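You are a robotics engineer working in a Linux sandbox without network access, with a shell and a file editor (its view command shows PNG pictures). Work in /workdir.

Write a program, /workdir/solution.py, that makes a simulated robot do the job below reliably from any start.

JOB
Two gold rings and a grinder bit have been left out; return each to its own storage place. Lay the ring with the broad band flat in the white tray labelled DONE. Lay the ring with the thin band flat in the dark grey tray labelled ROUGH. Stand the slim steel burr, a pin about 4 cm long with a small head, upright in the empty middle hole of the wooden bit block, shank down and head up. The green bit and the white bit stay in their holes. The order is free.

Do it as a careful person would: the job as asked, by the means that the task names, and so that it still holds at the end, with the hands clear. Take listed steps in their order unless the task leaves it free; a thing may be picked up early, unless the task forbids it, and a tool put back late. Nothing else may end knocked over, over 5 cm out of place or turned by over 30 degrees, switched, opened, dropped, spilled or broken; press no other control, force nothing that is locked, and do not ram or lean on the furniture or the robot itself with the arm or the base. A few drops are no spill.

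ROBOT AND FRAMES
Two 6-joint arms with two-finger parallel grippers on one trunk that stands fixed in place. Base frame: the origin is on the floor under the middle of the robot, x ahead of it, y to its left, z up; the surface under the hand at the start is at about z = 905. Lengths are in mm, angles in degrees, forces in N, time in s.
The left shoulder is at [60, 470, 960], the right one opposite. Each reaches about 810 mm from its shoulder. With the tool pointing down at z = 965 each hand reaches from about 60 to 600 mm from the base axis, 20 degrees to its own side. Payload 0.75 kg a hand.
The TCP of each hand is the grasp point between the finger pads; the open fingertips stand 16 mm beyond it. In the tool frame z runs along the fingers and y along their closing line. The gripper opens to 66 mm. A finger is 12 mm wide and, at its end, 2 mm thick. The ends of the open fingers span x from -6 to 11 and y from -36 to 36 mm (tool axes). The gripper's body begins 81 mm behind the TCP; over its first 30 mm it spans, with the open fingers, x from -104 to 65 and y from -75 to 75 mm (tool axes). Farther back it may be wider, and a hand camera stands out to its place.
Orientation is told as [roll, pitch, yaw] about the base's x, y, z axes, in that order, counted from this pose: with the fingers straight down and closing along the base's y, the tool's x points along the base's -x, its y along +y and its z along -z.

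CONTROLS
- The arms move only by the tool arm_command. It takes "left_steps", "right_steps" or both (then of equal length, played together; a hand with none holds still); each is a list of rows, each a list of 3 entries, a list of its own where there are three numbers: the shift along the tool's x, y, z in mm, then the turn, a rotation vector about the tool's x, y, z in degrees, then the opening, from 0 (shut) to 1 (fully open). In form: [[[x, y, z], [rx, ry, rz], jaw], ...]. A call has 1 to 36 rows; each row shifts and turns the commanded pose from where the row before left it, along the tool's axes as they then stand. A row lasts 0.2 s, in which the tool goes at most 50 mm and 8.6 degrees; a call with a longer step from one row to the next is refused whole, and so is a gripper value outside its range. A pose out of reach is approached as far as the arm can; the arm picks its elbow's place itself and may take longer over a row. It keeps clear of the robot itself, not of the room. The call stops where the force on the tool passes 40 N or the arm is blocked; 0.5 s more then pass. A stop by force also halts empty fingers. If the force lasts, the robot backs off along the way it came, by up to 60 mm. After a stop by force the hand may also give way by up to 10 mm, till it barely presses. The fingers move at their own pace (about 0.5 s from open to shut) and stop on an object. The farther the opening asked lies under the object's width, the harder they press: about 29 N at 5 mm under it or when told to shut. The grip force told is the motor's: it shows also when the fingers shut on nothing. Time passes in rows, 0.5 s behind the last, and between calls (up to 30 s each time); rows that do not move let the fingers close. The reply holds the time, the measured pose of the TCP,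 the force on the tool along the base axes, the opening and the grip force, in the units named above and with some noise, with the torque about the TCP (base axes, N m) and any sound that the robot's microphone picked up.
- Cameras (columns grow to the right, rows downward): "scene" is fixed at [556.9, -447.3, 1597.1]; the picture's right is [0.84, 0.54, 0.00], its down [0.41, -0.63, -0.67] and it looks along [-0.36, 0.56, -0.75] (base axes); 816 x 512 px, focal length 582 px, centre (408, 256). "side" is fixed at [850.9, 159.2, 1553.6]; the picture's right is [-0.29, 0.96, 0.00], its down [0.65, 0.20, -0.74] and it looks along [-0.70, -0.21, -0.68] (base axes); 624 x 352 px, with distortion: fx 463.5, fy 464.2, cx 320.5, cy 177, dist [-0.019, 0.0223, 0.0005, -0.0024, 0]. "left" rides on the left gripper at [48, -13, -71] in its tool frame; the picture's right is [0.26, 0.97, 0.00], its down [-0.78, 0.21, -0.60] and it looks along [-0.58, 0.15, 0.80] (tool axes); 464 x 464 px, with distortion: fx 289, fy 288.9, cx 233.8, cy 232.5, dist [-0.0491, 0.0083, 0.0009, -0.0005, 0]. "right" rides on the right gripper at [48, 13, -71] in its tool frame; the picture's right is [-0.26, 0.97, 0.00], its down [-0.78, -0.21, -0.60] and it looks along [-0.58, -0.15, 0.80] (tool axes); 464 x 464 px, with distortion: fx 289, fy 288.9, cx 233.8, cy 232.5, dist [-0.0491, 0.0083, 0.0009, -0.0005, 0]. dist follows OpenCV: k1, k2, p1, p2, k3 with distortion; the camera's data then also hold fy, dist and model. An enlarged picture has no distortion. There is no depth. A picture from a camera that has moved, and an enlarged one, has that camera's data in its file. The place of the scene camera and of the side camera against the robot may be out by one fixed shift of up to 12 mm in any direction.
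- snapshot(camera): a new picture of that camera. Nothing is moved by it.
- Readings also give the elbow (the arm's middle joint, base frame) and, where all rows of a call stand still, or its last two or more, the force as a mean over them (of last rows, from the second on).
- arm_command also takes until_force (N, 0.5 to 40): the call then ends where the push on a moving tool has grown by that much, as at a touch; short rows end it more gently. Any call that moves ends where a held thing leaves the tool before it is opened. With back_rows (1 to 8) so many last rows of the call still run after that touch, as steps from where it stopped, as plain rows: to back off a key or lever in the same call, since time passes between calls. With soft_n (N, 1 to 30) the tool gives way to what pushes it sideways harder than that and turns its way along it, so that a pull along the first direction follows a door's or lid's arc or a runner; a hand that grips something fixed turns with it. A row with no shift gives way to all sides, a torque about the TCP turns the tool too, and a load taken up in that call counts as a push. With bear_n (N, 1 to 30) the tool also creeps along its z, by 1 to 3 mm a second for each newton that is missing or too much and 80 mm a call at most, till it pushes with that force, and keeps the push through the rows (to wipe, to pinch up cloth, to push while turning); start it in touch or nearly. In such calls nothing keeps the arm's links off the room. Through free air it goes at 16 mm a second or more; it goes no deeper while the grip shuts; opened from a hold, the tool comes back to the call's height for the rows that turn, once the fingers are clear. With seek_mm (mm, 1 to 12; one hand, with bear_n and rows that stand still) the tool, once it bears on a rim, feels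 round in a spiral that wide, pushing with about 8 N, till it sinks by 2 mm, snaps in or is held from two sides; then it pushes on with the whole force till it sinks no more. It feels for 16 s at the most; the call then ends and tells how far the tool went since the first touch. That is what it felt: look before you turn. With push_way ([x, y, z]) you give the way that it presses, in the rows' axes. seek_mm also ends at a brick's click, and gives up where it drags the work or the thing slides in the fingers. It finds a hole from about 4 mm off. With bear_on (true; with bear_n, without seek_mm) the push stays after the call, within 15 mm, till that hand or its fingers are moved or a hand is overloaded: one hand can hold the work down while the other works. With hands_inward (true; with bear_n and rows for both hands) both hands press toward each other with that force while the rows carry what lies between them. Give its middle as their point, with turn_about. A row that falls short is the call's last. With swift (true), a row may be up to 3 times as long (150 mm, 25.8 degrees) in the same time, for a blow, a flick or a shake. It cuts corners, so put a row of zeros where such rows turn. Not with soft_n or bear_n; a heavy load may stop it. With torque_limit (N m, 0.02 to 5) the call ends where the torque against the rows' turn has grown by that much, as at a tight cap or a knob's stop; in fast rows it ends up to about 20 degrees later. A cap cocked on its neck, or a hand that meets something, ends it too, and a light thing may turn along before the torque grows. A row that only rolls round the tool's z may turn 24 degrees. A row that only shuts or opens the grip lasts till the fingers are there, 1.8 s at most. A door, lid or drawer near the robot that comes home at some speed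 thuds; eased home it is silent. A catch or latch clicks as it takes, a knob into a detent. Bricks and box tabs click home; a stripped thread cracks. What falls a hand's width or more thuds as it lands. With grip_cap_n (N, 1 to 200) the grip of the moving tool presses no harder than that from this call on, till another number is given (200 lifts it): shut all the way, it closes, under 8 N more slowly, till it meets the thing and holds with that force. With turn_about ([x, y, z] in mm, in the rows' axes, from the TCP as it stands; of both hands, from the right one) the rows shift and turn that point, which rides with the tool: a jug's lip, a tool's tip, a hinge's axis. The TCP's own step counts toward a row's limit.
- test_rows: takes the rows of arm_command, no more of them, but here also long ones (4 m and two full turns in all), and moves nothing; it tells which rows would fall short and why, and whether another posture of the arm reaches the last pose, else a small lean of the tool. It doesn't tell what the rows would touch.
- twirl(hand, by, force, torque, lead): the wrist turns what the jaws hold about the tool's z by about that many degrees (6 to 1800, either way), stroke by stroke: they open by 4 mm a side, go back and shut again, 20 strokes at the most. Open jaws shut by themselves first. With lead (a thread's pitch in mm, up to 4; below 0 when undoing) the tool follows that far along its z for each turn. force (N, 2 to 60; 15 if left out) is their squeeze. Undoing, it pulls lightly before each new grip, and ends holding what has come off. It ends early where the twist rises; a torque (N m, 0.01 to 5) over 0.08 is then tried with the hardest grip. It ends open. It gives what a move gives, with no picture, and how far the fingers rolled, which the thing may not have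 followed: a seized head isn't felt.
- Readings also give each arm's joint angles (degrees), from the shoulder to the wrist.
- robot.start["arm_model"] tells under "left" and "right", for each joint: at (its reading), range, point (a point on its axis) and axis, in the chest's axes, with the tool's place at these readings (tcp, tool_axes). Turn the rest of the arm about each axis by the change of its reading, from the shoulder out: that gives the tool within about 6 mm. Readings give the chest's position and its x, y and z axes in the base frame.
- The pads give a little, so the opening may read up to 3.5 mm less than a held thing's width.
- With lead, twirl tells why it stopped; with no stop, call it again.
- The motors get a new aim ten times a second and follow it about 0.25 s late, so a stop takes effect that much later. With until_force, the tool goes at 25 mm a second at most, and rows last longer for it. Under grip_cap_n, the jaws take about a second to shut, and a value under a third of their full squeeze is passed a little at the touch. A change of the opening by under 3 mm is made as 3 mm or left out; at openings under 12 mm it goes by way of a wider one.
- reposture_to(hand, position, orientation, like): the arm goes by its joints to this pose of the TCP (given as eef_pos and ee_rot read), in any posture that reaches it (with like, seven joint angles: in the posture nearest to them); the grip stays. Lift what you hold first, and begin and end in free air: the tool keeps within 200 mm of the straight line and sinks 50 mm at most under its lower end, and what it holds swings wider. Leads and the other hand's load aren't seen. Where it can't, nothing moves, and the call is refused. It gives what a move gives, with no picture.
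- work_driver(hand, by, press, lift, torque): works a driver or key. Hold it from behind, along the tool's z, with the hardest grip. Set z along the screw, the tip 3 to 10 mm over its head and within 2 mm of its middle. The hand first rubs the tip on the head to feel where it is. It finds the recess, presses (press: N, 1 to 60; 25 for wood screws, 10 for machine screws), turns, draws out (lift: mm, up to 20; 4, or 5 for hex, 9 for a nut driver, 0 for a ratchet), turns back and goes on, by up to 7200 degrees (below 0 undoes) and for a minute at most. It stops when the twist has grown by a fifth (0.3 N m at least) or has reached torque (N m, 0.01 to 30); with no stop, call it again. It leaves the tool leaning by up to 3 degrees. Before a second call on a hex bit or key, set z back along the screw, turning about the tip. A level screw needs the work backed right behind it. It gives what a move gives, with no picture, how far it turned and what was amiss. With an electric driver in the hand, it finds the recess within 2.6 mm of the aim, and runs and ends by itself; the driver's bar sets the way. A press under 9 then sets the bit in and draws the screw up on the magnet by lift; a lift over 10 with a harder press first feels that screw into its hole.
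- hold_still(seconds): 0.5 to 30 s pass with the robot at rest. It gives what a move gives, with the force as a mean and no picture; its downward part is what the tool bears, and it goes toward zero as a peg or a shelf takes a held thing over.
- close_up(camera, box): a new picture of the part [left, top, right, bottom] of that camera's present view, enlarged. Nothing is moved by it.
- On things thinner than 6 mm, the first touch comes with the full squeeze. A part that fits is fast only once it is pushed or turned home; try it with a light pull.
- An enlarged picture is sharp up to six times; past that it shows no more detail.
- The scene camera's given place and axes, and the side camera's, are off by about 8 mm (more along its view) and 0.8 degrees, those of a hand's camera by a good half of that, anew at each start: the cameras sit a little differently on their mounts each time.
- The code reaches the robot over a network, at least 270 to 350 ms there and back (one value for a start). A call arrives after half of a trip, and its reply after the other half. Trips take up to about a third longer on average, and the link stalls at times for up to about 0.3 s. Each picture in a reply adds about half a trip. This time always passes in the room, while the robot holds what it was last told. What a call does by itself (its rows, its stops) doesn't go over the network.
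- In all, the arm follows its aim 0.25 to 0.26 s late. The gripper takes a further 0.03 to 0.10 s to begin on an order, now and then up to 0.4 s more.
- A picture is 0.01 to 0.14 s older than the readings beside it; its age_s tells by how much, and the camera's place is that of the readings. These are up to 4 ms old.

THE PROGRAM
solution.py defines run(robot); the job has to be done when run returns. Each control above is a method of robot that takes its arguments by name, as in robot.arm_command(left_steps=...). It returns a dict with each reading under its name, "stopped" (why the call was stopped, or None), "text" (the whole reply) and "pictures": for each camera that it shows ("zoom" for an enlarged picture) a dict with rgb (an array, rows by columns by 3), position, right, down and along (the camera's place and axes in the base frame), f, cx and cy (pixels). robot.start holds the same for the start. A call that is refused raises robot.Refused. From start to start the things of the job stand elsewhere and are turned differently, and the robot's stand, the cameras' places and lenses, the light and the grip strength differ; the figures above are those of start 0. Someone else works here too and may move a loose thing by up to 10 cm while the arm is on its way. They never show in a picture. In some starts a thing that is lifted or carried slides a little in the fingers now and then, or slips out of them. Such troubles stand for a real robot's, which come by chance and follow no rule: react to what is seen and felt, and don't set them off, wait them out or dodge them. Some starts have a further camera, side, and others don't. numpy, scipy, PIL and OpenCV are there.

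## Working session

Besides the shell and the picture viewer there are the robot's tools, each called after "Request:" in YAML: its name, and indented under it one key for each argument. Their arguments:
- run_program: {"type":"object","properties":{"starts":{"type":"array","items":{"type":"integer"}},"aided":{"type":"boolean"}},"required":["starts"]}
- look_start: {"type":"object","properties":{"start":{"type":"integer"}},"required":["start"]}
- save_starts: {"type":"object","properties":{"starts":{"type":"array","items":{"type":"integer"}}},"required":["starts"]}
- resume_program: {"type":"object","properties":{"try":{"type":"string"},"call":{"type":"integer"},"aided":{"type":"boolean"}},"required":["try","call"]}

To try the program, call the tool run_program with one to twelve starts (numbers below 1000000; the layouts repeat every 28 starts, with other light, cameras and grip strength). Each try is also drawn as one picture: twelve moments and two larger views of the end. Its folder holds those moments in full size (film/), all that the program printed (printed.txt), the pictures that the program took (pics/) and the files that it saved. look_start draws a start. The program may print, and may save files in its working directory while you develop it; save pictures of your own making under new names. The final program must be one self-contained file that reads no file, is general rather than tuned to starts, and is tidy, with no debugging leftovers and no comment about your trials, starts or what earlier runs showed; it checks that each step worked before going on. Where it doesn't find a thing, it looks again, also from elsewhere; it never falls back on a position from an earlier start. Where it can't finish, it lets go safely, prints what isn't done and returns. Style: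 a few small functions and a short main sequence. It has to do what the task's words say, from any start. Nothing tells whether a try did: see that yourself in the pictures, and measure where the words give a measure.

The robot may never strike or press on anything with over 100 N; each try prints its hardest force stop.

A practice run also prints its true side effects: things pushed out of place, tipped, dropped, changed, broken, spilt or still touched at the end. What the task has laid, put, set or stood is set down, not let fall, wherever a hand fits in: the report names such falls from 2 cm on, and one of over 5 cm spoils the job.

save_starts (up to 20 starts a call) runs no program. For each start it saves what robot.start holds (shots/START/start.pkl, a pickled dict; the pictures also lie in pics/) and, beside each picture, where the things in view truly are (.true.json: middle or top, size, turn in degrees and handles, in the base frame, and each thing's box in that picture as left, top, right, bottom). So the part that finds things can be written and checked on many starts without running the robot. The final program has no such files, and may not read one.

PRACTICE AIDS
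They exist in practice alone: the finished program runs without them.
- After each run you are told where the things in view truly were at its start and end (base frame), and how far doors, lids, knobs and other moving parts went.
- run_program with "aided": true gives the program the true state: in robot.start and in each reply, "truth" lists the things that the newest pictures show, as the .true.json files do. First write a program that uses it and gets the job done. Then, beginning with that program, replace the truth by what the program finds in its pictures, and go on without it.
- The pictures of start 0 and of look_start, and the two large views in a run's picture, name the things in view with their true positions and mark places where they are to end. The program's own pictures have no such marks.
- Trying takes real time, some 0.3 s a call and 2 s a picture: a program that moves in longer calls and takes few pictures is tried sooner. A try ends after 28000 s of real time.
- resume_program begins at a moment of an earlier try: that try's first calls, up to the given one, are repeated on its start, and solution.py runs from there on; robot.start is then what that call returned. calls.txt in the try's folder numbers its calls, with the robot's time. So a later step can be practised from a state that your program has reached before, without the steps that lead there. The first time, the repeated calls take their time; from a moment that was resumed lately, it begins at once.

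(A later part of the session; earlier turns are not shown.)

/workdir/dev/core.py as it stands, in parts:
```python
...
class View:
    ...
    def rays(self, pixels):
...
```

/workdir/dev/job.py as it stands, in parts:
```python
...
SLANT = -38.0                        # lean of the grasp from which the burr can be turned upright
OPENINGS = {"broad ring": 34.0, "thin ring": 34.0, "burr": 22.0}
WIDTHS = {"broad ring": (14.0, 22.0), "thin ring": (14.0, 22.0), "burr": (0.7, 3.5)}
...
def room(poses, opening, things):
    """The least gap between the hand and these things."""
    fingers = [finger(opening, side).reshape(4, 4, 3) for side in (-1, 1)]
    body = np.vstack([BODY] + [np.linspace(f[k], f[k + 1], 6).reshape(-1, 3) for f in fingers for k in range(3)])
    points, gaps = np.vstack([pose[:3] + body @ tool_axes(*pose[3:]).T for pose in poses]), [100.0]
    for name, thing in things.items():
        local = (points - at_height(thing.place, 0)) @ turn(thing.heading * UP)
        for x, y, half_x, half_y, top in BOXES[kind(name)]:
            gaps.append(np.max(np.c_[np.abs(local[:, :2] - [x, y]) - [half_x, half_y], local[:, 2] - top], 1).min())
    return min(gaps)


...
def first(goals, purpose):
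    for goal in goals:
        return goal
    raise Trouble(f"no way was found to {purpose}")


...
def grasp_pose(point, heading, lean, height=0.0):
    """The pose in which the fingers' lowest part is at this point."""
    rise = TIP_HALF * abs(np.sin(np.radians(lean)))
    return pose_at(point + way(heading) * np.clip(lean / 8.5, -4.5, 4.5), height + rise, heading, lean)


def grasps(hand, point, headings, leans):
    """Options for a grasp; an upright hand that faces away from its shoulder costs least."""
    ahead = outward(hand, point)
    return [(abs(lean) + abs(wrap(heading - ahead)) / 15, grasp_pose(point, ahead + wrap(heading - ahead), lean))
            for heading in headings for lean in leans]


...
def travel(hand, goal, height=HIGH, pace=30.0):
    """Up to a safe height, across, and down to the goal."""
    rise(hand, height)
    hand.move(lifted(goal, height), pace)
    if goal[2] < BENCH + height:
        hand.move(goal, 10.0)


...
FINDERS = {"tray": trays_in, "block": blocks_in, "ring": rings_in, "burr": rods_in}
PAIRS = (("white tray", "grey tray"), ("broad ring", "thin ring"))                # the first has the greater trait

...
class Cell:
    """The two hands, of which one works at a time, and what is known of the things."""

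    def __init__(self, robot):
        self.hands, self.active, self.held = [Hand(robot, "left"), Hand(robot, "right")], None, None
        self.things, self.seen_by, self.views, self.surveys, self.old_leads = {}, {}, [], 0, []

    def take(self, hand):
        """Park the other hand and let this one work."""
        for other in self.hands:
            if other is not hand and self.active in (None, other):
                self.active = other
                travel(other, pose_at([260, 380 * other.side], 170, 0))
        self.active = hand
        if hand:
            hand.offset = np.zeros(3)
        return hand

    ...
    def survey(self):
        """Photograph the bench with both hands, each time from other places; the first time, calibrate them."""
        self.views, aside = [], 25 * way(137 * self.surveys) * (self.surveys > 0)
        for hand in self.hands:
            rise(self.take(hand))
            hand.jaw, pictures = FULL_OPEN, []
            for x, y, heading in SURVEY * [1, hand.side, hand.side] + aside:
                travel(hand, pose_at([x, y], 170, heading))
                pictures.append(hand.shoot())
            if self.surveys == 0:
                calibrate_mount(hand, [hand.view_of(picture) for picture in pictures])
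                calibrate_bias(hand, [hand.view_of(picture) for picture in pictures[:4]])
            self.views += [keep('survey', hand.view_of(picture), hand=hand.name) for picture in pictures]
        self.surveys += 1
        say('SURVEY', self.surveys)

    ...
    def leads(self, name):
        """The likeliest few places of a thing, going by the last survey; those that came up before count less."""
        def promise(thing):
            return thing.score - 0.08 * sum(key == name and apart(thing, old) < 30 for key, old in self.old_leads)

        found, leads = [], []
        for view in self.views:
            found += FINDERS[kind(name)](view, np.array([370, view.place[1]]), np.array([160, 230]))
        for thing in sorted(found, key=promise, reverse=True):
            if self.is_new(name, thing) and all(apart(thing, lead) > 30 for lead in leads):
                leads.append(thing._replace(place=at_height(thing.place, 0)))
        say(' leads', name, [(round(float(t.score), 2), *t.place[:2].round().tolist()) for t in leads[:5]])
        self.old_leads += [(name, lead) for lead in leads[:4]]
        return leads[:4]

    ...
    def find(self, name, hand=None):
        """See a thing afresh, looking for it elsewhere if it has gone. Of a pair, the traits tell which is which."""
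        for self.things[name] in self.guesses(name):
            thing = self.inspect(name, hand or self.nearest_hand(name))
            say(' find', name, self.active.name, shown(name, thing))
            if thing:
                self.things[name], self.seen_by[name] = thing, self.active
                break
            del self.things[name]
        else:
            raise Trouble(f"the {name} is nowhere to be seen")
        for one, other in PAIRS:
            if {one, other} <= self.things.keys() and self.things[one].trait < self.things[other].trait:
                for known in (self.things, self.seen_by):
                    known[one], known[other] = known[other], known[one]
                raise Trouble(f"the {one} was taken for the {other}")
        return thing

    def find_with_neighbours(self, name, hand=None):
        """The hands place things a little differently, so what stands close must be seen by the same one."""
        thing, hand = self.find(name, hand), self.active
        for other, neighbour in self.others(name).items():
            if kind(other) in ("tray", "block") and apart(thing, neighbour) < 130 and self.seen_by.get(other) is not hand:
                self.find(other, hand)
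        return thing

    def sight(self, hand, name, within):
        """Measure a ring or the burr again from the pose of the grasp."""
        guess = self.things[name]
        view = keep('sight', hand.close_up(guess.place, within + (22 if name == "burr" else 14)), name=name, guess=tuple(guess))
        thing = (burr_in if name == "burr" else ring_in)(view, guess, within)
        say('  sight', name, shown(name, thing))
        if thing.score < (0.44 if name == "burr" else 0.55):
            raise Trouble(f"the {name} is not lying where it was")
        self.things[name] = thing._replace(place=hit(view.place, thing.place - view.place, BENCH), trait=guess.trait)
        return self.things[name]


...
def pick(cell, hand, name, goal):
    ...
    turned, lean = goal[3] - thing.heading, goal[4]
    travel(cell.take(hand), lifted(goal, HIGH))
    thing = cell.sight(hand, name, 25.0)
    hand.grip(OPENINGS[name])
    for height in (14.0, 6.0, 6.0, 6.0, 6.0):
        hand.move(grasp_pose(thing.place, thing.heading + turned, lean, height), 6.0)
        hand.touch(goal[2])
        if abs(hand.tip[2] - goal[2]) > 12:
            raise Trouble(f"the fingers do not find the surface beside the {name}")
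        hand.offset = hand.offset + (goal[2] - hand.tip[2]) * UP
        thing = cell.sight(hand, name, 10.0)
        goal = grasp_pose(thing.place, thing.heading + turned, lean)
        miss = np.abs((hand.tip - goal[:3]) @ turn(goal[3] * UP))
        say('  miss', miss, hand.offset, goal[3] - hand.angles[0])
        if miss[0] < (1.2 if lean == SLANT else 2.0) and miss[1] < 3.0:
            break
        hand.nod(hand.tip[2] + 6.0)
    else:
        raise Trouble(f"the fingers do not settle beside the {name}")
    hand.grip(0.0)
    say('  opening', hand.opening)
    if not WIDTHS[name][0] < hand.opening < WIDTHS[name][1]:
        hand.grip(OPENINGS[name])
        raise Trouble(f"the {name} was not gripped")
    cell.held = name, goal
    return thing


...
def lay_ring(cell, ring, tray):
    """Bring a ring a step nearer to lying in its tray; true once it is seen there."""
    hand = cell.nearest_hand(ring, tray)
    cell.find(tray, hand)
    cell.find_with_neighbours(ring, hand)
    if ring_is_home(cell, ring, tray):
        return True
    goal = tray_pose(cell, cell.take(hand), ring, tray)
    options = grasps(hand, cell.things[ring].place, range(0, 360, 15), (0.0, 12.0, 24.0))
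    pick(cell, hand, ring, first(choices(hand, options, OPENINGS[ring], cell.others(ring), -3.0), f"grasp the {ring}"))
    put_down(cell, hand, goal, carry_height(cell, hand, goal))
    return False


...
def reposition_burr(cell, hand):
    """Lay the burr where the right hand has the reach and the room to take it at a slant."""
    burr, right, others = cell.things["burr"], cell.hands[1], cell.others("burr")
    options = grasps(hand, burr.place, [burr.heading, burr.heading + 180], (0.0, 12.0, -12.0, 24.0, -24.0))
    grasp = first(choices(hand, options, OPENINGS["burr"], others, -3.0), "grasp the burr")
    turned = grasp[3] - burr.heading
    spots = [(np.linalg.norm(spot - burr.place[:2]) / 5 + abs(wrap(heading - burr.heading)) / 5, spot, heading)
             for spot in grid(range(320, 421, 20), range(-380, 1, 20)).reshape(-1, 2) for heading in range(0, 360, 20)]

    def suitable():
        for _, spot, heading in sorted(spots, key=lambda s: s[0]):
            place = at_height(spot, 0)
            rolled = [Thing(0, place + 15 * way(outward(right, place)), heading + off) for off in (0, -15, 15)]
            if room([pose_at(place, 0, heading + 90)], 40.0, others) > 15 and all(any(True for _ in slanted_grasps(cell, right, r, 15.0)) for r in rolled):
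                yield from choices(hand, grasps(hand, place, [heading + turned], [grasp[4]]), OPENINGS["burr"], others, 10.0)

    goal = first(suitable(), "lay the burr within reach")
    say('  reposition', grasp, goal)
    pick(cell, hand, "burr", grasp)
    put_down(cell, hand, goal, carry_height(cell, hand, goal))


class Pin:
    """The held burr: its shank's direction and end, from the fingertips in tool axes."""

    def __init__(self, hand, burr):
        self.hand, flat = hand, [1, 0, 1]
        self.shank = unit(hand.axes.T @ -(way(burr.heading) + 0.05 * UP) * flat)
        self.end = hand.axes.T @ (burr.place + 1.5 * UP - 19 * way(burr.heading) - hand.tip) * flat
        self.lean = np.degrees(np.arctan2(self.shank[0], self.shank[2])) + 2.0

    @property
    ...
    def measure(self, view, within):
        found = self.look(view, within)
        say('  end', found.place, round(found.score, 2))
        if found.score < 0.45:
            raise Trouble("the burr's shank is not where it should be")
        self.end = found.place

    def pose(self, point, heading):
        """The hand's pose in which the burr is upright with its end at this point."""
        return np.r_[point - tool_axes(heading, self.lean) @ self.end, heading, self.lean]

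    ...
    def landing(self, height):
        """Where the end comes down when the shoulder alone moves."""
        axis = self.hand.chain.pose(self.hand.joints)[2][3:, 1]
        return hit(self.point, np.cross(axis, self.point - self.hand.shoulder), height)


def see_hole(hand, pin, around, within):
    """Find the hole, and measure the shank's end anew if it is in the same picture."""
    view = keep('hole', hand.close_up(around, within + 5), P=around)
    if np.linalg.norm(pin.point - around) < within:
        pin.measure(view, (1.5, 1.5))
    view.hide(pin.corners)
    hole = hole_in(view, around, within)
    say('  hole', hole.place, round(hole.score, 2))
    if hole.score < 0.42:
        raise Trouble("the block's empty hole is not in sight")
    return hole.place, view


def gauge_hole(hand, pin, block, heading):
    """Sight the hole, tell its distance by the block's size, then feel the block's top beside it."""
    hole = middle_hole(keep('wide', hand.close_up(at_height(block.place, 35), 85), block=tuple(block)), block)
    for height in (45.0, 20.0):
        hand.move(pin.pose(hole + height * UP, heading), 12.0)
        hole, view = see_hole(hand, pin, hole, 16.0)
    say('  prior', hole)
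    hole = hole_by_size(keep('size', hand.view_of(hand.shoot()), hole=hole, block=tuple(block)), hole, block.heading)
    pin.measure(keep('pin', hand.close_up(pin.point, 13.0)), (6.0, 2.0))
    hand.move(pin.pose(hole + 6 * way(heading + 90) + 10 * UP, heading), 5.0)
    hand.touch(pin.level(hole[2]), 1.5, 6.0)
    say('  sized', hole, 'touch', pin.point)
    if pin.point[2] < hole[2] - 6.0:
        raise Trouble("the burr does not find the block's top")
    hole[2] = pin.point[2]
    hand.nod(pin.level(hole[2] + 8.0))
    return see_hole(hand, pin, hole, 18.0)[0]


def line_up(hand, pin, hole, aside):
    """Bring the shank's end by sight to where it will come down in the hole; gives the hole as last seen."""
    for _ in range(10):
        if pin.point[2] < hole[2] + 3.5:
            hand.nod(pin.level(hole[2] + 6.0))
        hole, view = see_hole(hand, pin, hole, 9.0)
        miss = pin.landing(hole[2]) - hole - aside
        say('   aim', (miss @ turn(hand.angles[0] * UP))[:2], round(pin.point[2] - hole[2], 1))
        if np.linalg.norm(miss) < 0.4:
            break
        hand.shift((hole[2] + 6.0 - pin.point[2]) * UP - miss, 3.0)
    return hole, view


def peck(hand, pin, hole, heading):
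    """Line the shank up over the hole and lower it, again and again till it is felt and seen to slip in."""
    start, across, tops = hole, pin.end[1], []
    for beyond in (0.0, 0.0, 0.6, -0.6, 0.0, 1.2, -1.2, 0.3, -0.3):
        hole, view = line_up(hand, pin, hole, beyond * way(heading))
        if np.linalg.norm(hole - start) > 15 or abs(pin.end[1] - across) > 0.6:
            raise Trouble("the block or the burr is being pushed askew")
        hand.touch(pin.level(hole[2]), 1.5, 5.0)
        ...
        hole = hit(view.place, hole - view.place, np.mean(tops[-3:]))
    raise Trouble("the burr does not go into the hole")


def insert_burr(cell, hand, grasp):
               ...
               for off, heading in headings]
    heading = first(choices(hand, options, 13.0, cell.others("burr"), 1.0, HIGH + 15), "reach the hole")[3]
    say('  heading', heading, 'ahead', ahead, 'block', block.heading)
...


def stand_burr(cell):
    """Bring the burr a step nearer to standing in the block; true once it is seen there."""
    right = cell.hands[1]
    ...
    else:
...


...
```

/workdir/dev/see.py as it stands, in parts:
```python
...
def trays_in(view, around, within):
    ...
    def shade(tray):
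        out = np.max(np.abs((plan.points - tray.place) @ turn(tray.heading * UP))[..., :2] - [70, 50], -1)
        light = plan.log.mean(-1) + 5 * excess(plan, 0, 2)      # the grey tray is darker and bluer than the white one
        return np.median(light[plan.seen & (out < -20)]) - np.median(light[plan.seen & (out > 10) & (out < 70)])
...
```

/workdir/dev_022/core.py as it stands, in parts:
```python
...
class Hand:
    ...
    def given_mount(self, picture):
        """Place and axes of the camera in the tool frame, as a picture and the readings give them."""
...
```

View /workdir/out/m1.png

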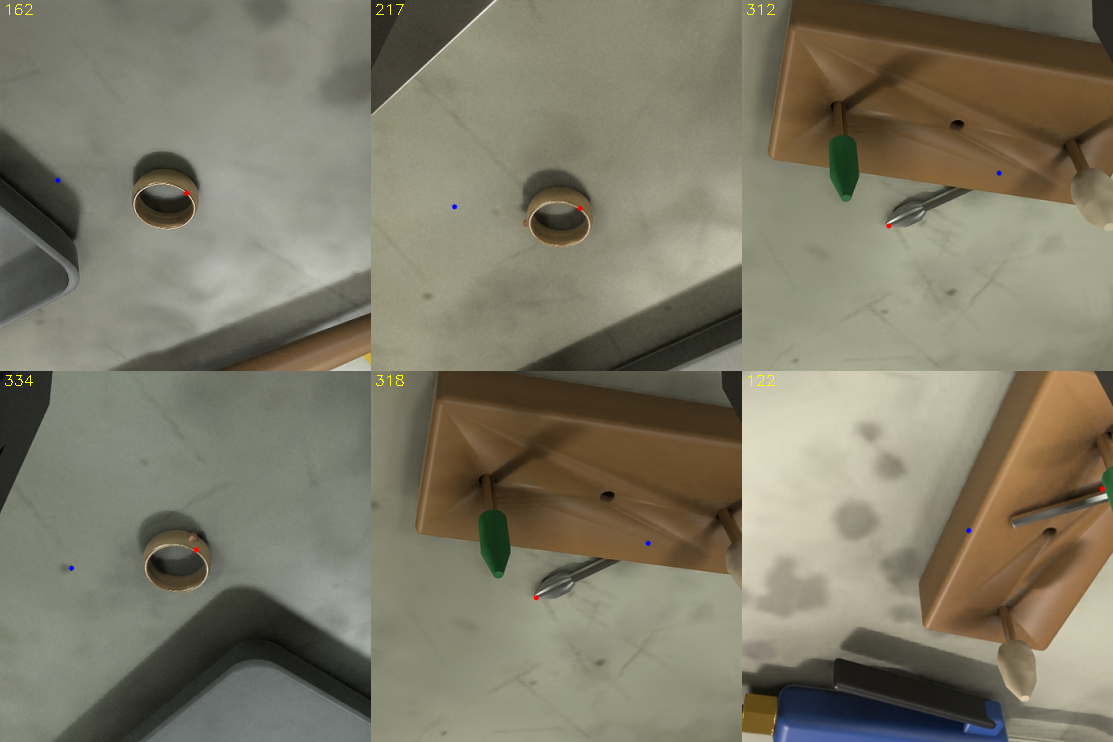

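```bash
cd /workdir; cp -r dev dev_027; mkdir -p fin; cat > fin/a.py <<'E'
"""Lay two rings in their trays and stand the steel burr in the bit block.

Things are found with the hand cameras. The arms are soft and their readings rough, so heights are felt
and the last millimetres are steered by sight. Lengths are in mm and angles in degrees; joints are in radians.
"""
import itertools
from collections import namedtuple
from contextlib import suppress

import cv2
import numpy as np
from scipy.optimize import least_squares
from scipy.spatial.transform import Rotation

BENCH = 905.0                        # height of the bench top
UP = np.array([0.0, 0.0, 1.0])
DOWN_POSE = np.diag([-1.0, 1.0, -1.0])
TIP = np.array([2.5, 0.0, 16.0])     # middle of the fingers' ends, tool frame
TIP_HALF = 5.0                       # half the width of a finger's end
FULL_OPEN = 66.0
JOINTS = [0, 1, 3, 4, 5, 6]          # the readings' entries that are real joints
SHOULDER = np.eye(6)[1]              # the joint that raises and lowers the whole arm
FRICTION = np.radians([0.15, 0.80, 0.36, 0.15, 0.2, 0.15])    # how far each joint trails its command


class Trouble(Exception):
    """A step did not work out."""


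# ---------------------------------------------------------------- geometry

def unit(v):
    return v / np.linalg.norm(v, axis=-1, keepdims=True)


def turn(vector):
    """Rotation matrix of a rotation vector."""
    return cv2.Rodrigues(np.radians(np.asarray(vector, float)))[0]


def turn_of(matrix):
    return Rotation.from_matrix(matrix).as_rotvec(degrees=True)


def way(heading):
    return np.array([np.cos(np.radians(heading)), np.sin(np.radians(heading)), 0.0])


def heading_of(v):
    return np.degrees(np.arctan2(v[1], v[0]))


def wrap(angle):
    return (angle + 180) % 360 - 180


def at_height(point, height):
    return np.array([point[0], point[1], BENCH + height])


def hit(place, rays, z):
    """Where rays from a place meet a level plane."""
    return place + rays * (z - place[..., 2:]) / rays[..., 2:]


def nearest_to(lines):
    """The point nearest to some lines, each given by a point and a direction."""
    across = [np.eye(3) - np.outer(ray, ray) for _, ray in lines]
    return np.linalg.solve(sum(across), sum(a @ point for a, (point, _) in zip(across, lines)))


def grid(us, vs):
    return np.stack(np.meshgrid(us, vs, indexing="ij"), -1)


def tool_axes(heading, lean):
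    """The fingers lean from straight down toward the heading; the camera is on their rear side."""
    return turn(heading * UP) @ turn([0, -lean, 0]) @ DOWN_POSE


def angles_of(axes):
    heading = heading_of(axes[:, 1]) - 90
    return np.array([heading, np.degrees(np.arctan2(axes[:, 2] @ way(heading), -axes[2, 2]))])


def pose_at(point, height, heading, lean=0.0):
    """A pose is the fingertips' place followed by the hand's heading and lean."""
    return np.r_[at_height(point, height), heading, lean]


def lifted(pose, height):
    return pose_at(pose, max(height, pose[2] - BENCH), *pose[3:])


def between(poses, pace, swing):
    """Steps of at most `pace` mm and `swing` degrees from the first pose through the others."""
    legs = [(a, b, max(np.linalg.norm((b - a)[:3]) / pace, np.linalg.norm((b - a)[3:]) / swing))
            for a, b in zip(poses, poses[1:])]
    return np.vstack([np.linspace(a, b, int(count) + 2)[1:] for a, b, count in legs])


def finger(opening, side, margin=0.0):
    """Corners of one finger, from the fingertips' middle, in tool axes."""
    sections = (TIP_HALF, 0, 2, margin), (12, 0, 9, -20), (27, 6, 24, -62), (27, 12, 40, -80)
    return np.array([[x * (half + margin), side * (opening / 2 + y), z] for half, inner, outer, z in sections
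                     for x in (-1, 1) for y in (inner - margin, outer + margin)])


# ---------------------------------------------------------------- pictures

def camera_axes(picture):
    return Rotation.from_matrix(np.array([picture["right"], picture["down"], picture["along"]]).T).as_matrix()


class View:
    """A hand's picture, with the hand's pose and the place and axes of the camera on it."""

    def __init__(self, picture, tcp, tool, mount):
        self.rgb, self.tcp, self.tool = picture["rgb"], tcp, tool
        self.place, self.axes = tcp + tool @ mount[0], tool @ mount[1]
        self.focal = np.array([picture["f"], picture.get("fy", picture["f"])])
        self.centre = np.array([picture["cx"], picture["cy"]])
        self.k1, self.k2 = picture.get("dist", [0, 0])[:2]
        self.free = np.ones(self.rgb.shape[:2], np.uint8)

    def pixels(self, points):
        d = (points - self.place) @ self.axes
        xy = d[..., :2] / np.maximum(d[..., 2:], 1.0)
        r2 = np.minimum((xy ** 2).sum(-1, keepdims=True), 2.0)
        return self.centre + self.focal * xy * (1 + self.k1 * r2 + self.k2 * r2 ** 2)

    def cover(self, corners):
        """The part of the picture that a convex body takes up."""
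        outline = np.clip(self.pixels(corners), -2e4, 2e4).astype(np.int32)
        return cv2.fillConvexPoly(np.zeros_like(self.free), cv2.convexHull(outline), 1)

    def hide(self, corners):
        """Mask a body, given from the fingertips in tool axes."""
        self.free = self.free & ~self.cover(self.tcp + (TIP + corners) @ self.tool.T)

    def sample(self, points):
        """Colours at a grid of points, and which of them are in sight."""
        uv = np.float32(self.pixels(points) - 0.5)
        rgb = cv2.remap(np.float32(self.rgb), uv, None, cv2.INTER_LINEAR, borderMode=cv2.BORDER_REPLICATE)
        return rgb, cv2.remap(self.free, uv, None, cv2.INTER_NEAREST) > 0


class Plan:
    """A view redrawn on a plane; unless told otherwise it is level, with rows along x and columns along y."""

    def __init__(self, view, middle, half, step, ways=np.eye(3)[:2]):
        half = np.broadcast_to(half, 2)
        self.middle, self.step, self.ways, self.origin = middle, step, ways, middle - half @ ways
        self.points = self.point(grid(*[np.arange(int(2 * h / step) + 1) for h in half]))
        self.rgb, self.seen = view.sample(self.points)
        self.log = np.log(self.rgb + 8)

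    def point(self, index):
        return self.origin + np.asarray(index) * self.step @ self.ways


def facing(view, middle, along, half, step=0.1):
    """A plan that faces the camera, with its rows running along a direction in space."""
    return Plan(view, middle, half, step, np.array([along, unit(np.cross(along, middle - view.place))]))


def blur(image, sigma):
    return cv2.GaussianBlur(np.asarray(image, np.float32), (0, 0), sigma)


def shrink(mask, radius):
    return cv2.erode(mask.astype(np.uint8), np.ones((2 * radius + 1,) * 2, np.uint8)) > 0


def peak(scores):
    """Sub-pixel index and value of a map's highest point."""
    index = np.array(np.unravel_index(np.argmax(scores), scores.shape))
    top, fine = scores[tuple(index)], index.astype(float)
    for axis, step in enumerate(np.eye(scores.ndim, dtype=int)):
        if 0 < index[axis] < scores.shape[axis] - 1:
            low, high = scores[tuple(index - step)], scores[tuple(index + step)]
            fine[axis] += 0.5 * (high - low) / max(2 * top - low - high, 1e-9)
    return fine, top


# ---------------------------------------------------------------- the arms

class Chain:
    """Kinematics of one arm in the frame of its readings."""

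    def __init__(self, start, name):
        model, chest = start["arm_model"][name], np.array(start["chest position"])
        self.home = np.radians(np.array(model["at"])[JOINTS])
        self.limits = np.radians(np.array(model["range"])[JOINTS])
        self.points = np.array(model["point"])[JOINTS] + chest
        self.axes = unit(np.array(model["axis"])[JOINTS])
        self.tcp = np.array(model["tcp"]) + chest
        self.tool = Rotation.from_matrix(np.array(model["tool_axes"]).T).as_matrix()

    def pose(self, joints):
        """TCP, tool axes and Jacobian."""
        rot, shift, axes, points = np.eye(3), np.zeros(3), [], []
        for axis, point, angle in zip(self.axes, self.points, joints - self.home):
            axes.append(rot @ axis)
            points.append(rot @ point + shift)
            rot = rot @ cv2.Rodrigues(axis * angle)[0]
            shift = points[-1] - rot @ point
        tcp, axes = rot @ self.tcp + shift, np.array(axes)
        return tcp, rot @ self.tool, np.vstack([np.cross(axes, tcp - np.array(points)).T, axes.T])

    def solve(self, tcp, axes, joints):
        """The posture nearest to `joints` that has this pose, or None."""
        for _ in range(25):
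            now, now_axes, jacobian = self.pose(joints)
            error = np.r_[tcp - now, np.radians(turn_of(axes @ now_axes.T))]
            if np.abs(error * [1, 1, 1, 300, 300, 300]).max() < 0.01:
                return joints
            step = np.linalg.lstsq(jacobian, error, rcond=None)[0]
            joints = joints + step / max(1.0, np.abs(step).max() / 0.3)
        return None

    def easy(self, joints):
        """Is the posture well inside the ranges, with neither elbow nor wrist straight?"""
        spare = np.minimum(joints - self.limits[:, 0], self.limits[:, 1] - joints)
        return np.degrees(spare).min() > 4 and np.degrees(joints[[2, 4]]).min() > 18


class Hand:
    """One arm with its camera. Places are those of the fingertips, corrected by the calibration."""

    def __init__(self, robot, name):
        self.robot, self.name, self.side = robot, name, 1 if name == "left" else -1
        self.chain = Chain(robot.start, name)
        self.shoulder = self.chain.points[1]
        self.bias, self.offset = np.eye(3), np.zeros(3)      # turn and shift from the readings to the bench
        self.drift = np.zeros(3)                             # shift from the readings to the last picture's data
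        self.sag, self.play = np.zeros(6), FRICTION          # what each joint lacks by weight and by friction
        self.read(robot.start)
        self.commanded, self.angles, self.aim, self.jaw = (self.tcp, DOWN_POSE), np.zeros(2), self.joints, FULL_OPEN
        self.picture = robot.start["pictures"][name]
        self.mount = self.given_mount = (self.read_axes.T @ (self.picture["position"] - self.tcp),
                                         self.read_axes.T @ camera_axes(self.picture))

    def call(self, control, **arguments):
        try:
            return getattr(self.robot, control)(**arguments)
        except self.robot.Refused as refusal:
            raise Trouble(f"{control} was refused: {refusal}") from None

    def read(self, reply):
        self.tcp = np.array(reply[self.name + "_eef_pos"])
        self.read_axes = Rotation.from_euler("xyz", reply[self.name + "_ee_rot"], degrees=True).as_matrix() @ DOWN_POSE
        self.joints = np.radians(np.array(reply[self.name + "_joint angles"])[JOINTS])
        self.opening = reply[self.name + "_opening"]

    @property
    def axes(self):
        return self.bias @ self.read_axes

    @property
    def tip(self):
        return self.tcp + self.drift + self.offset + self.axes @ TIP

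    @property
    def pose(self):
        return np.r_[self.tip, self.angles]

    @property
    def holding(self):
        return self.jaw == 0 and self.opening > 0.7

    @property
    def shoulder_motion(self):
        """How the TCP shifts and turns with the shoulder."""
        return self.chain.pose(self.joints)[2] @ SHOULDER

    def posture(self, tip, axes, near):
        return self.chain.solve(tip - self.drift - self.offset - axes @ TIP, self.bias.T @ axes, near)

    def present_posture(self):
        return self.posture(self.tip, self.axes, self.joints)

    def route(self, poses):
        """The present posture and those that follow for these poses, as far as they are in reach."""
        path = [self.present_posture()]
        for pose in poses:
            joints = self.posture(pose[:3], tool_axes(*pose[3:]), path[-1])
            if joints is None:
                break
            path.append(joints)
        return np.array(path)

    def reaches(self, *poses):
        steps = between([self.pose, *poses], 60.0, 12.0)
        path = self.route(steps)
        return len(path) > len(steps) and all(map(self.chain.easy, path[2:]))

    def rows(self, postures):
        """The rows that lead through these postures, each with the pose that it commands."""
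        tcp, axes = self.commanded
        for goal, goal_axes, _ in map(self.chain.pose, postures):
            count = int(max(np.linalg.norm(goal - tcp) / 45, np.linalg.norm(turn_of(axes.T @ goal_axes)) / 8)) + 1
            for left in range(count, 0, -1):
                shift, spin = axes.T @ (goal - tcp) / left, turn_of(axes.T @ goal_axes) / left
                tcp, axes = tcp + axes @ shift, axes @ turn(spin)
                yield [shift.tolist(), spin.tolist(), self.jaw / FULL_OPEN], (tcp, axes)

    def send(self, postures):
        rows = list(self.rows(postures))
        for start in range(0, len(rows), 36):
            steps, poses = zip(*rows[start:start + 36])
            reply = self.call("arm_command", **{self.name + "_steps": list(steps)})
            self.read(reply)
            self.commanded = poses[-1]
            if reply["stopped"]:
                self.commanded, self.aim = (self.tcp, self.read_axes), self.joints
                self.angles = self.angles + wrap(angles_of(self.axes) - self.angles)
                raise Trouble(f"the {self.name} arm {reply['stopped']}")

    def move(self, goal, pace=30.0):
        """A straight move through free air. Each joint is led by what it trails, which the move also learns."""
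        steps = between([self.pose, goal], pace, 5.5)
        path = self.route(steps)
        if len(path) <= len(steps):
            raise Trouble(f"the {self.name} arm does not reach {goal[:3].round()}")
        ways = np.clip(np.degrees(np.diff(path, axis=0)) * len(steps) / 0.15, -1, 1)
        led = list(path[1:] + self.sag + ways * self.play)
        self.angles, self.aim = goal[3:], path[-1] + self.sag
        self.send(led + [led[-1], self.aim])
        miss = path[-1] - self.present_posture()
        self.sag = np.clip(self.sag + 0.3 * miss, -0.03, 0.03)
        self.play = np.clip(self.play + 0.3 * miss * ways[-1], 0.5 * FRICTION, 1.8 * FRICTION)

    def shift(self, by, pace):
        self.move(self.pose + np.r_[by, 0, 0], pace)

    def nod(self, level):
        """Rise to a level by the shoulder alone, so that friction keeps the other joints put."""
        rate = self.shoulder_motion[2]
        step, lead = (level - self.tip[2]) / rate, np.sign(rate) * self.play
        self.aim = self.aim + SHOULDER * (self.present_posture() + self.sag + step - self.aim)
        self.send([self.aim + SHOULDER * (lead - left * step) for left in (0.75, 0.5, 0.25, 0, 0)] + [self.aim])

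    def touch(self, level, step=2.5, depth=15.0):
        """Sink by the shoulder in short steps until the hand rests on something, or is `depth` under the level.

        Friction also halts the arm for some steps, so a halt must last longer at the outset and high over the level.
        """
        down = -SHOULDER / self.shoulder_motion[2]
        lead, lowest, still = np.sign(down) * self.play, self.tip[2], -2
        self.aim = self.aim - lead / 2
        while self.tip[2] > level - depth and still < np.interp(self.tip[2] - level, [1.5, 4.5], [2, 6]):
            self.aim = self.aim + step * down
            self.send([self.aim + lead] * 2)
            lowest, still = (self.tip[2], 0) if self.tip[2] < lowest - 0.4 * step else (lowest, still + 1)

    def grip(self, opening):
        self.jaw = opening
        self.send([self.aim] * 3)

    def reading_of(self, picture):
        """The TCP and the tool's axes when a picture was taken."""
        tool = camera_axes(picture) @ self.given_mount[1].T
        return picture["position"] - tool @ self.given_mount[0], tool

    def view_of(self, picture):
        """The picture with its camera placed by the calibration and the fingers masked."""
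        tcp, tool = self.reading_of(picture)
        view = View(picture, tcp + self.offset, self.bias @ tool, self.mount)
        for side in (-1, 1):
            view.hide(finger(self.opening, side, 0.6))
        return view

    def shoot(self, box=None):
        reply = self.call("close_up", camera=self.name, box=box) if box else self.call("snapshot", camera=self.name)
        picture = reply["pictures"]["zoom" if box else self.name]
        self.drift = self.reading_of(picture)[0] - self.tcp
        return picture

    def close_up(self, point, half):
        """A view that shows `half` mm to each side of the point."""
        whole = View(self.picture, self.tip - self.axes @ TIP, self.axes, self.mount)
        size, distance = np.array(whole.rgb.shape[1::-1]), (point - whole.place) @ whole.axes[:, 2]
        reach = np.clip(half * whole.focal[0] / distance, size.min() / 12, size.min() / 2)
        middle = np.clip(whole.pixels(point), reach, size - reach)
        return self.view_of(self.shoot(np.r_[middle - reach, middle + reach].round().astype(int).tolist()))


# ---------------------------------------------------------------- calibration

def calibrate_mount(hand, views):
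    """Place the camera in the tool frame by where it sees the fingertips, which alone are dark in all views."""
    flat = grid(np.arange(-25, 25, 0.1), np.arange(-55, 55, 0.1))
    points = np.concatenate([flat, np.full_like(flat[..., :1], TIP[2])], -1)
    grey = np.max([view.sample(view.tcp + points @ view.tool.T)[0].mean(-1) for view in views], 0)
    dark, lines = grey < np.percentile(grey, [5, 60]) @ [0.65, 0.35], []
    for side in (-1, 1):
        _, labels, sizes, _ = cv2.connectedComponentsWithStats(np.uint8(dark & (side * flat[..., 1] > 10)))
        own = points[labels == 1 + np.argmax(sizes[1:, cv2.CC_STAT_AREA])]
        corner = own[np.argmax(own @ [1, -0.6 * side, 0])]
        lines.append((TIP + [TIP_HALF, side * hand.opening / 2, 0], unit(corner - hand.mount[0])))
    hand.mount = nearest_to(lines), hand.mount[1]


def texture(view):
    """The bench's fine pattern, seen from above, and where that is valid."""
    plan = Plan(view, [400, 0, BENCH], (200, 500), 1.0)
    grey = plan.log.mean(-1)
    near = np.linalg.norm(plan.points - view.place, axis=-1) < 1.5 * (view.place[2] - BENCH)
    valid = shrink(plan.seen & near & (grey > np.median(grey[plan.seen & near]) - 0.7), 3)
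    fine = blur(grey, 1.2) - blur(grey * valid, 7) / (blur(valid, 7) + 1e-3)
    return plan, np.clip(fine, -0.04, 0.04) * valid, valid


def matches(one_texture, other_texture, half=18, reach=22):
    """Pairs of plan points at which two textures show the same patch."""
    (plan, one, valid), (_, other, other_valid) = one_texture, other_texture
    both, edge, pairs = valid & other_valid, half + reach, []
    for i, j in itertools.product(*[range(edge, n - edge, 12) for n in one.shape]):
        patch, around = (np.s_[i - size:i + size, j - size:j + size] for size in (half, edge))
        if both[patch].mean() > 0.85:
            index, score = peak(cv2.matchTemplate(other[around], one[patch], cv2.TM_CCOEFF_NORMED))
            if score > 0.55:
                pairs.append([plan.point([i, j]), plan.point(index - reach + [i, j])])
    return np.array(pairs).reshape(-1, 2, 3)


def calibrate_bias(hand, views):
    """Find how the hand is turned against its readings: the bench must look alike from all places."""
    textures = [texture(view) for view in views]
    links = [(i, j, matches(textures[i], textures[j])) for i, j in itertools.combinations(range(len(views)), 2)]

    def errors(x):
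        bias, height, own = x[:3], x[3], x[4:].reshape(-1, 6)    # each view may be off by a little of its own

        def on_bench(k, points):
            view, rot = views[k], turn(bias + own[k, :3])
            place = view.tcp + rot @ (view.place - view.tcp) + own[k, 3:] + height * UP
            return hit(place, (points - view.place) @ rot.T, BENCH)[:, :2]

        gaps = np.vstack([on_bench(i, pairs[:, 0]) - on_bench(j, pairs[:, 1]) for i, j, pairs in links]).ravel()
        gaps = np.sign(gaps) * np.sqrt(np.log1p((gaps / 0.6) ** 2))
        return np.r_[gaps, bias / 4, height / 8, (own / [0.2, 0.2, 0.2, 0.6, 0.6, 0.6]).ravel()]

    hand.bias = turn(least_squares(errors, np.zeros(4 + 6 * len(views))).x[:3]) @ hand.bias
E
cat > fin/b.py <<'E'


# ---------------------------------------------------------------- matching shapes

Thing = namedtuple("Thing", "score place heading trait", defaults=[0.0, 0.0])    # trait: a ring's band, a tray's shade


def best(things):
    return max(things, key=lambda thing: thing.score)


def apart(one, other):
    return np.linalg.norm((one.place - other.place)[:2])


def stroke(points, weight=1.0):
    """Line segments through some points and their mirror images: rows of start, end and weight."""
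    z = np.array(points, float) @ [1, 1j]
    return np.array([[a, b, weight] for line in (z, z.conj()) for a, b in zip(line, line[1:])])


def oblong(x, y, cut):
    return stroke([(x, 0), (x, y - cut), (x - cut, y), (cut - x, y), (-x, y - cut), (-x, 0)])


def spots(reach, step):
    return grid(*[np.arange(-(reach // step), reach // step + 1) * step] * 2)


def slab(half, heading, reach, step):
    return blur(np.all(np.abs(spots(reach, step) @ turn(heading * UP)[:2, :2]) < half, -1), 1)


def edges(plan, sigma, faint):
    """Edge strength (0 to 1) with the doubled direction as its phase."""
    smooth = blur(plan.log, sigma / plan.step)
    square = ((np.gradient(smooth, axis=0) + 1j * np.gradient(smooth, axis=1)) ** 2).mean(-1) / plan.step ** 2
    return square / (np.abs(square) + faint ** 2) * shrink(plan.seen, int(2 * sigma / plan.step) + 1)


def excess(plan, channel, other):
    """By how much one colour outweighs another more than it does on the bench."""
    ratio = plan.log[..., channel] - plan.log[..., other]
    return (ratio - np.median(ratio[plan.seen] if plan.seen.any() else ratio)) * plan.seen


def greenness(plan):
    return np.minimum(excess(plan, 1, 0), excess(plan, 1, 2))


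def correlate(image, kernel):
    return cv2.filter2D(np.float32(image), -1, np.float32(kernel), borderType=cv2.BORDER_CONSTANT)


def follow(field, outline, heading, step):
    """For each point of a plan, how well the edges follow an outline laid there."""
    ends, weights = outline[:, :2] * np.exp(1j * np.radians(heading)) / step, outline[:, 2].real
    radius = int(np.abs(ends).max()) + 2
    kernel = np.zeros((2 * radius + 1,) * 2, complex)
    for (a, b), weight in zip(ends, weights):
        points = np.linspace(a, b, int(2 * abs(b - a)) + 2)
        index = (np.round([points.real, points.imag]) + radius).astype(int)
        np.add.at(kernel, tuple(index), -weight * (b - a) ** 2 / abs(b - a) / len(points))
    kernel /= np.abs(ends[:, 1] - ends[:, 0]) @ np.maximum(weights, 0)
    return correlate(field.real, kernel.real) + correlate(field.imag, kernel.imag)


def likeness(image, shape, window, faint):
    """For each point of an image, its correlation with a shape laid there; contrast under `faint` counts less."""
    window = window / window.sum()
    shape = shape - (shape * window).sum()
    spread = np.abs(correlate(image ** 2, window) - correlate(image, window) ** 2)
    return correlate(image, shape * window) / np.sqrt((shape ** 2 * window).sum() * (spread + faint ** 2))


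def summits(plan, scores, within, headings=(0,), count=1):
    """The best few places near a plan's middle, out of one score map for each heading."""
    things, near = [], np.all(np.abs(plan.points - plan.middle)[..., :2] < within, -1)
    for _ in range(count):
        index, score = peak(np.where(near, scores, -1))
        things.append(Thing(score, plan.point(index[1:]), np.interp(index[0], range(len(headings)), headings)))
        near &= np.linalg.norm(plan.points - things[-1].place, axis=-1) > 40
    return things


# ---------------------------------------------------------------- seeing the things

BLOCK_TOP, BIT_MIDDLE, TRAY_FLOOR = 20.0, 43.0, 3.0
TRAY_RIM, BLOCK_EDGE = oblong(69, 49, 6), oblong(45, 20, 1)
HOLE = np.vstack([stroke([1.75 * way(angle)[:2] for angle in np.linspace(0, 100, 9)])]    # the near rim
                 + [stroke([(1.2, y), (-0.5, y)], 0.3) for y in (0.3, 0.9)])              # the shaded far wall
HEAD = np.array([(6.8, 1.5), (8.8, 2.6), (11.5, 3.0), (15, 2.3), (19, 0.4)])
BURR = np.vstack([stroke(HEAD, 1.3), stroke([(-19, 1.5), (6.8, 1.5)]), stroke([(-19, 0), (-19, 1.3)], 4)]
                 + [stroke(HEAD * [1, k], 0.3) for k in (0.25, 0.5, 0.75)]                # the flutes
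                 + [stroke([(21 * end, y), (30 * end, y)], -0.5) for end in (-1, 1) for y in (0.7, 1.5)])
SHANK_END = np.vstack([stroke([(-4, 1.5), (-0.3, 1.5)]), stroke([(-0.1, 1.3), (0.35, 0.5), (0.35, 0)], 2),
                       stroke([(1.2, 1.5), (4, 1.5)], -1)])
HEAD_FLANKS = np.split(stroke([(-7, 2.0), (-4, 2.8), (-0.5, 3.0), (3, 2.5), (6, 1.4)]), 2)


def trays_in(view, around, within):
    plan, headings = Plan(view, at_height(around, 15), within + 110, 2.0), range(-3, 184, 3)
    field, calm = edges(plan, 1.6, 0.015), 1 - blur(np.abs(edges(plan, 2.0, 0.05)), 20)
    trays = summits(plan, [follow(field, TRAY_RIM, h, plan.step) * calm for h in headings], within, headings, 2)
    light = plan.log.mean(-1) + 5 * excess(plan, 0, 2)      # the grey tray is darker and bluer than the white one

    def shade(tray):
        out = np.max(np.abs((plan.points - tray.place) @ turn(tray.heading * UP))[..., :2] - [70, 50], -1)
        return np.median(light[plan.seen & (out < -20)]) - np.median(light[plan.seen & (out > 10) & (out < 70)])

    return [tray._replace(trait=shade(tray)) for tray in trays if tray.score > 0.35]


def blocks_in(view, around, within):
    """A wooden oblong under the green bit, heading toward that bit."""
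    plan = Plan(view, at_height(around, BIT_MIDDLE), within + 50, 1.0)
    green = summits(plan, [blur(greenness(plan), 1.5)], within + 35)[0]
    plan, headings = Plan(view, at_height(green.place, BLOCK_TOP), 130, 1.5), range(-4, 185, 4)
    wood, field = np.clip(excess(plan, 0, 1) / 0.25, 0, 1), edges(plan, 1.3, 0.02)
    scores = [likeness(wood, slab((46, 22), h, 90, plan.step), slab((75, 50), h, 90, plan.step), 0.1)
              * follow(field, BLOCK_EDGE, h, plan.step) for h in headings]
    block = summits(plan, scores, 42, headings)[0]
    heading = block.heading + 180 * ((green.place - block.place) @ way(block.heading) < 0)
    return [block._replace(heading=heading)] if green.score > 0.2 and block.score > 0.25 else []


def rings_in(view, around, within):
    plan = Plan(view, at_height(around, 2.5), within + 20, 0.8)
    radius = np.linalg.norm(spots(17, plan.step), axis=-1)
    scores = likeness(blur(excess(plan, 0, 2), 1), blur(np.abs(radius - 8.7) < 1.5, 1), radius < 17, 0.02)
    return [ring for ring in summits(plan, [scores], within, count=3) if ring.score > 0.45]


def rods_in(view, around, within):
    """Short thin things that have no colour, as the burr."""
    plan, headings = Plan(view, at_height(around, 2), within + 35, 1.0), range(-10, 191, 10)
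    grey = np.uint8(plan.log.mean(-1) * 45)
    mark = np.minimum(cv2.absdiff(grey, cv2.medianBlur(grey, 15)) / 45, 0.25) * shrink(plan.seen, 2)
    plain = 1 - np.clip(blur(np.abs(excess(plan, 0, 2)), 3) - 0.1, 0, 0.5)
    scores = [plain * likeness(mark, slab((19, 2), h, 35, plan.step), slab((32, 8), h, 35, plan.step), 0.01)
              for h in headings]
    return [rod for rod in summits(plan, scores, within, headings, 4) if rod.score > 0.55]


def ring_at(view, around, within):
    """Match the gold shape that a flat ring has from this side, for bands of various heights."""
    plan, bands = Plan(view, around, within + 18, 0.25), np.arange(3.0, 7.1, 0.5)
    slant, flat = (around - view.place)[:2] / (view.place - around)[2], spots(18, plan.step)
    hoops = {z: np.abs(np.linalg.norm(flat - z * slant, axis=-1) - 9.2) < 0.7 for z in np.arange(0.25, 7, 0.25)}
    shapes = [np.any([hoop for z, hoop in hoops.items() if z < band], 0) for band in bands]
    gold = -np.expm1(-excess(plan, 0, 2)) * plan.rgb[..., 0]
    gold, *shapes = (np.dstack(np.gradient(blur(image, 2))) for image in [gold] + shapes)
    scores = [np.pad(cv2.matchTemplate(gold, shape, cv2.TM_CCORR_NORMED), len(flat) // 2) for shape in shapes]
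    score, place, band, _ = summits(plan, scores, within, bands)[0]
    return Thing(score, place, trait=band)


def ring_in(view, guess, within):
    """The best match at any distance, as the camera's height over the ring is known only roughly."""
    ray = best(ring_at(view, guess.place + z * UP, within) for z in (-12, 3, 18)).place - view.place
    return best(ring_at(view, hit(view.place, ray, BENCH + z), 6) for z in range(-24, 34, 3))


def burr_in(view, guess, within, turns=range(-15, 16, 3), step=0.25):
    """Match the outline of the lying burr, heading toward its head."""
    plan, headings = Plan(view, at_height(guess.place, 2.4), within + 24, step), guess.heading + np.array(turns)
    field = edges(plan, step, 0.1)
    burr = summits(plan, [follow(field, BURR, h, step) for h in headings], within, headings)[0]
    return burr._replace(place=at_height(burr.place, 0))


def confirmed(view, burr):
    """Rims and hems may fit the outline too, but the burr's head tapers both ways and has bench on both sides."""
    axes = turn(burr.heading * UP)
    plan = Plan(view, at_height(burr.place, 2.4), (25, 10), 0.15, axes.T[:2])
    x, y, _ = np.moveaxis((plan.points - plan.middle) @ axes, -1, 0)
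    head = (np.abs(x - 12.5) < 6.5) & (np.abs(y) < 3.5)
    taper = min((edges(plan, 0.15, 0.2).imag * np.sign((x - 12) * y))[head].mean(), 0.13)
    unlike = np.abs(np.median(plan.log[y > 6], 0) - np.median(plan.log[y < -6], 0)).max()
    return burr._replace(score=(burr.score + 2 * taper - 0.1 * unlike) * (taper > 0.04))


def burrs_in(view, guess, within):
    """Look for the burr in any heading."""
    rod = burr_in(view, guess, within, range(0, 360, 5), 0.35)
    burr = best(confirmed(view, burr_in(view, rod._replace(heading=rod.heading + flip), 8)) for flip in (0, 180))
    return [burr] if burr.score > 0.68 else []


def middle_hole(view, block):
    """Roughly where the block's middle hole is seen, going by the green bit beside it."""
    beside = 30 * way(block.heading) + (BIT_MIDDLE - BLOCK_TOP) * UP
    green = at_height(block.place, BLOCK_TOP) + beside
    plan = facing(view, green, UP, 60, 0.5)
    bit = slab((8, 3), 0, 14, plan.step)
    index, score = peak(correlate(np.clip(greenness(plan), 0, 0.4), bit - bit.mean()) / bit.sum())
    if score < 0.1:
        raise Trouble("the green bit is not in sight")
    ray = unit(plan.point(index) - view.place)
    return view.place + ray * ((green - view.place) @ ray) - beside


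def hole_in(view, around, within):
    plan = Plan(view, around, within + 3, 0.1)
    scores = follow(edges(plan, 0.15, 0.12), HOLE, heading_of(view.place - around), plan.step)
    return summits(plan, [scores], within)[0]


def hole_by_size(view, hole, heading):
    """Slide the hole along its line of sight till the block's shape has the size that it has in the picture."""
    corners = np.array(list(itertools.product((-44.2, 44.2), (-19.5, 19.5), (-BLOCK_TOP, 0))))
    red, ray = np.log((view.rgb[..., 0] + 8.0) / (view.rgb[..., 1] + 8.0)), unit(hole - view.place)
    wood = (np.clip((red - np.percentile(red[view.free > 0], 25)) / 0.25, 0, 1) - 0.5) * view.free

    def overlap(option):
        farther, turned = option
        return (view.cover(hole + farther * ray + corners @ turn((heading + turned) * UP).T) * wood).sum()

    return hole + ray * max(itertools.product(range(-45, 46), range(-12, 13, 3)), key=overlap)[0]


def shank_end_in(view, end, shank, within):
    """Where the held burr's shank ends, from the fingertips in tool axes."""
    plan = facing(view, view.tcp + view.tool @ (TIP + end), view.tool @ shank, np.add(within, 5))
    index, score = peak(follow(edges(plan, 0.12, 0.2), SHANK_END, 0, plan.step)[50:-50, 50:-50])
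    return Thing(score, view.tool.T @ (plan.point(index + 50) - view.tcp) - TIP)


def head_above(view, hole):
    """How well the burr's grey head shows, by both its flanks, where it is when the burr stands in this hole."""
    plan = facing(view, hole + 24 * UP, UP, (16, 13), 0.15)
    field = edges(plan, 0.25, 0.1)
    scores = [np.min([follow(field, flank, 0, plan.step / size) for flank in HEAD_FLANKS], 0) for size in (0.9, 1, 1.1)]
    grey = np.abs(blur(plan.log[..., 0] - plan.log[..., 2], 10)) < 0.35
    return (np.max(scores, 0) * grey)[60:-60, 30:-30].max()
E
cat > fin/c.py <<'E'


# ---------------------------------------------------------------- planning

HIGH, LOW = 70.0, 35.0               # fingertip heights that clear everything, and all but the bits
SLANT = -38.0                        # lean of the grasp from which the burr can be turned upright
OPENINGS = {"ring": 34.0, "burr": 22.0}
WIDTHS = {"ring": (14.0, 22.0), "burr": (0.7, 3.5)}         # the opening reads between these in a good grip
BOXES = {"tray": [(68, 0, 2, 50, 16), (-68, 0, 2, 50, 16), (0, 48, 70, 2, 16), (0, -48, 70, 2, 16)],
         "block": [(0, 0, 45, 20, 20), (30, 0, 5, 5, 52), (-30, 0, 5, 5, 52)],
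         "ring": [(0, 0, 10, 10, 6)], "burr": [(0, 0, 19, 3, 6)]}        # middle, half size and top of each part
BODY = np.array([(x, y, -91) for x in (-33, 0, 37) for y in np.linspace(-78, 78, 14)]    # the gripper's underside
                + [(x, y, z) for y in np.linspace(-31, 31, 6) for x, z in
                   ((64, -87), (50, -87), (-55, -105), (-75, -112), (-95, -118), (-104, -134), (-112, -150))])


def kind(name):
    return name.split()[-1]


def room(poses, opening, things):
    """The least gap between the hand and these things."""
    fingers = [finger(opening, side).reshape(4, 4, 3) for side in (-1, 1)]
    body = np.vstack([BODY] + [np.linspace(f[k], f[k + 1], 6).reshape(-1, 3) for f in fingers for k in range(3)])
    points, gaps = np.vstack([pose[:3] + body @ tool_axes(*pose[3:]).T for pose in poses]), [100.0]
    for name, thing in things.items():
        local = (points - at_height(thing.place, 0)) @ turn(thing.heading * UP)
        for x, y, half_x, half_y, top in BOXES[kind(name)]:
            gaps.append(np.max(np.c_[np.abs(local[:, :2] - [x, y]) - [half_x, half_y], local[:, 2] - top], 1).min())
    return min(gaps)


def choices(hand, options, opening, things, least, over=HIGH):
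    """Of some (cost, pose) options, those that leave the least gap asked for and are in reach, the best first."""
    rated = [(cost, room([goal], opening, things), goal) for cost, goal in options]
    for _, gap, goal in sorted(rated, key=lambda r: r[0] + 3 * max(0.0, least + 12 - r[1])):
        if gap > least and hand.reaches(lifted(goal, over), goal):
            yield goal


def first(goals, purpose):
    goal = next(goals, None)
    if goal is None:
        raise Trouble(f"no way was found to {purpose}")
    return goal


def outward(hand, point):
    return heading_of(point - hand.shoulder)


def grasp_pose(point, heading, lean, height=0.0):
    """The pose in which the fingers' lowest part is at this point."""
    height += TIP_HALF * abs(np.sin(np.radians(lean)))
    return pose_at(point + way(heading) * np.clip(lean / 8.5, -4.5, 4.5), height, heading, lean)


def grasps(hand, point, headings, leans):
    """Options for a grasp; an upright hand that faces away from its shoulder costs least."""
    ahead = outward(hand, point)
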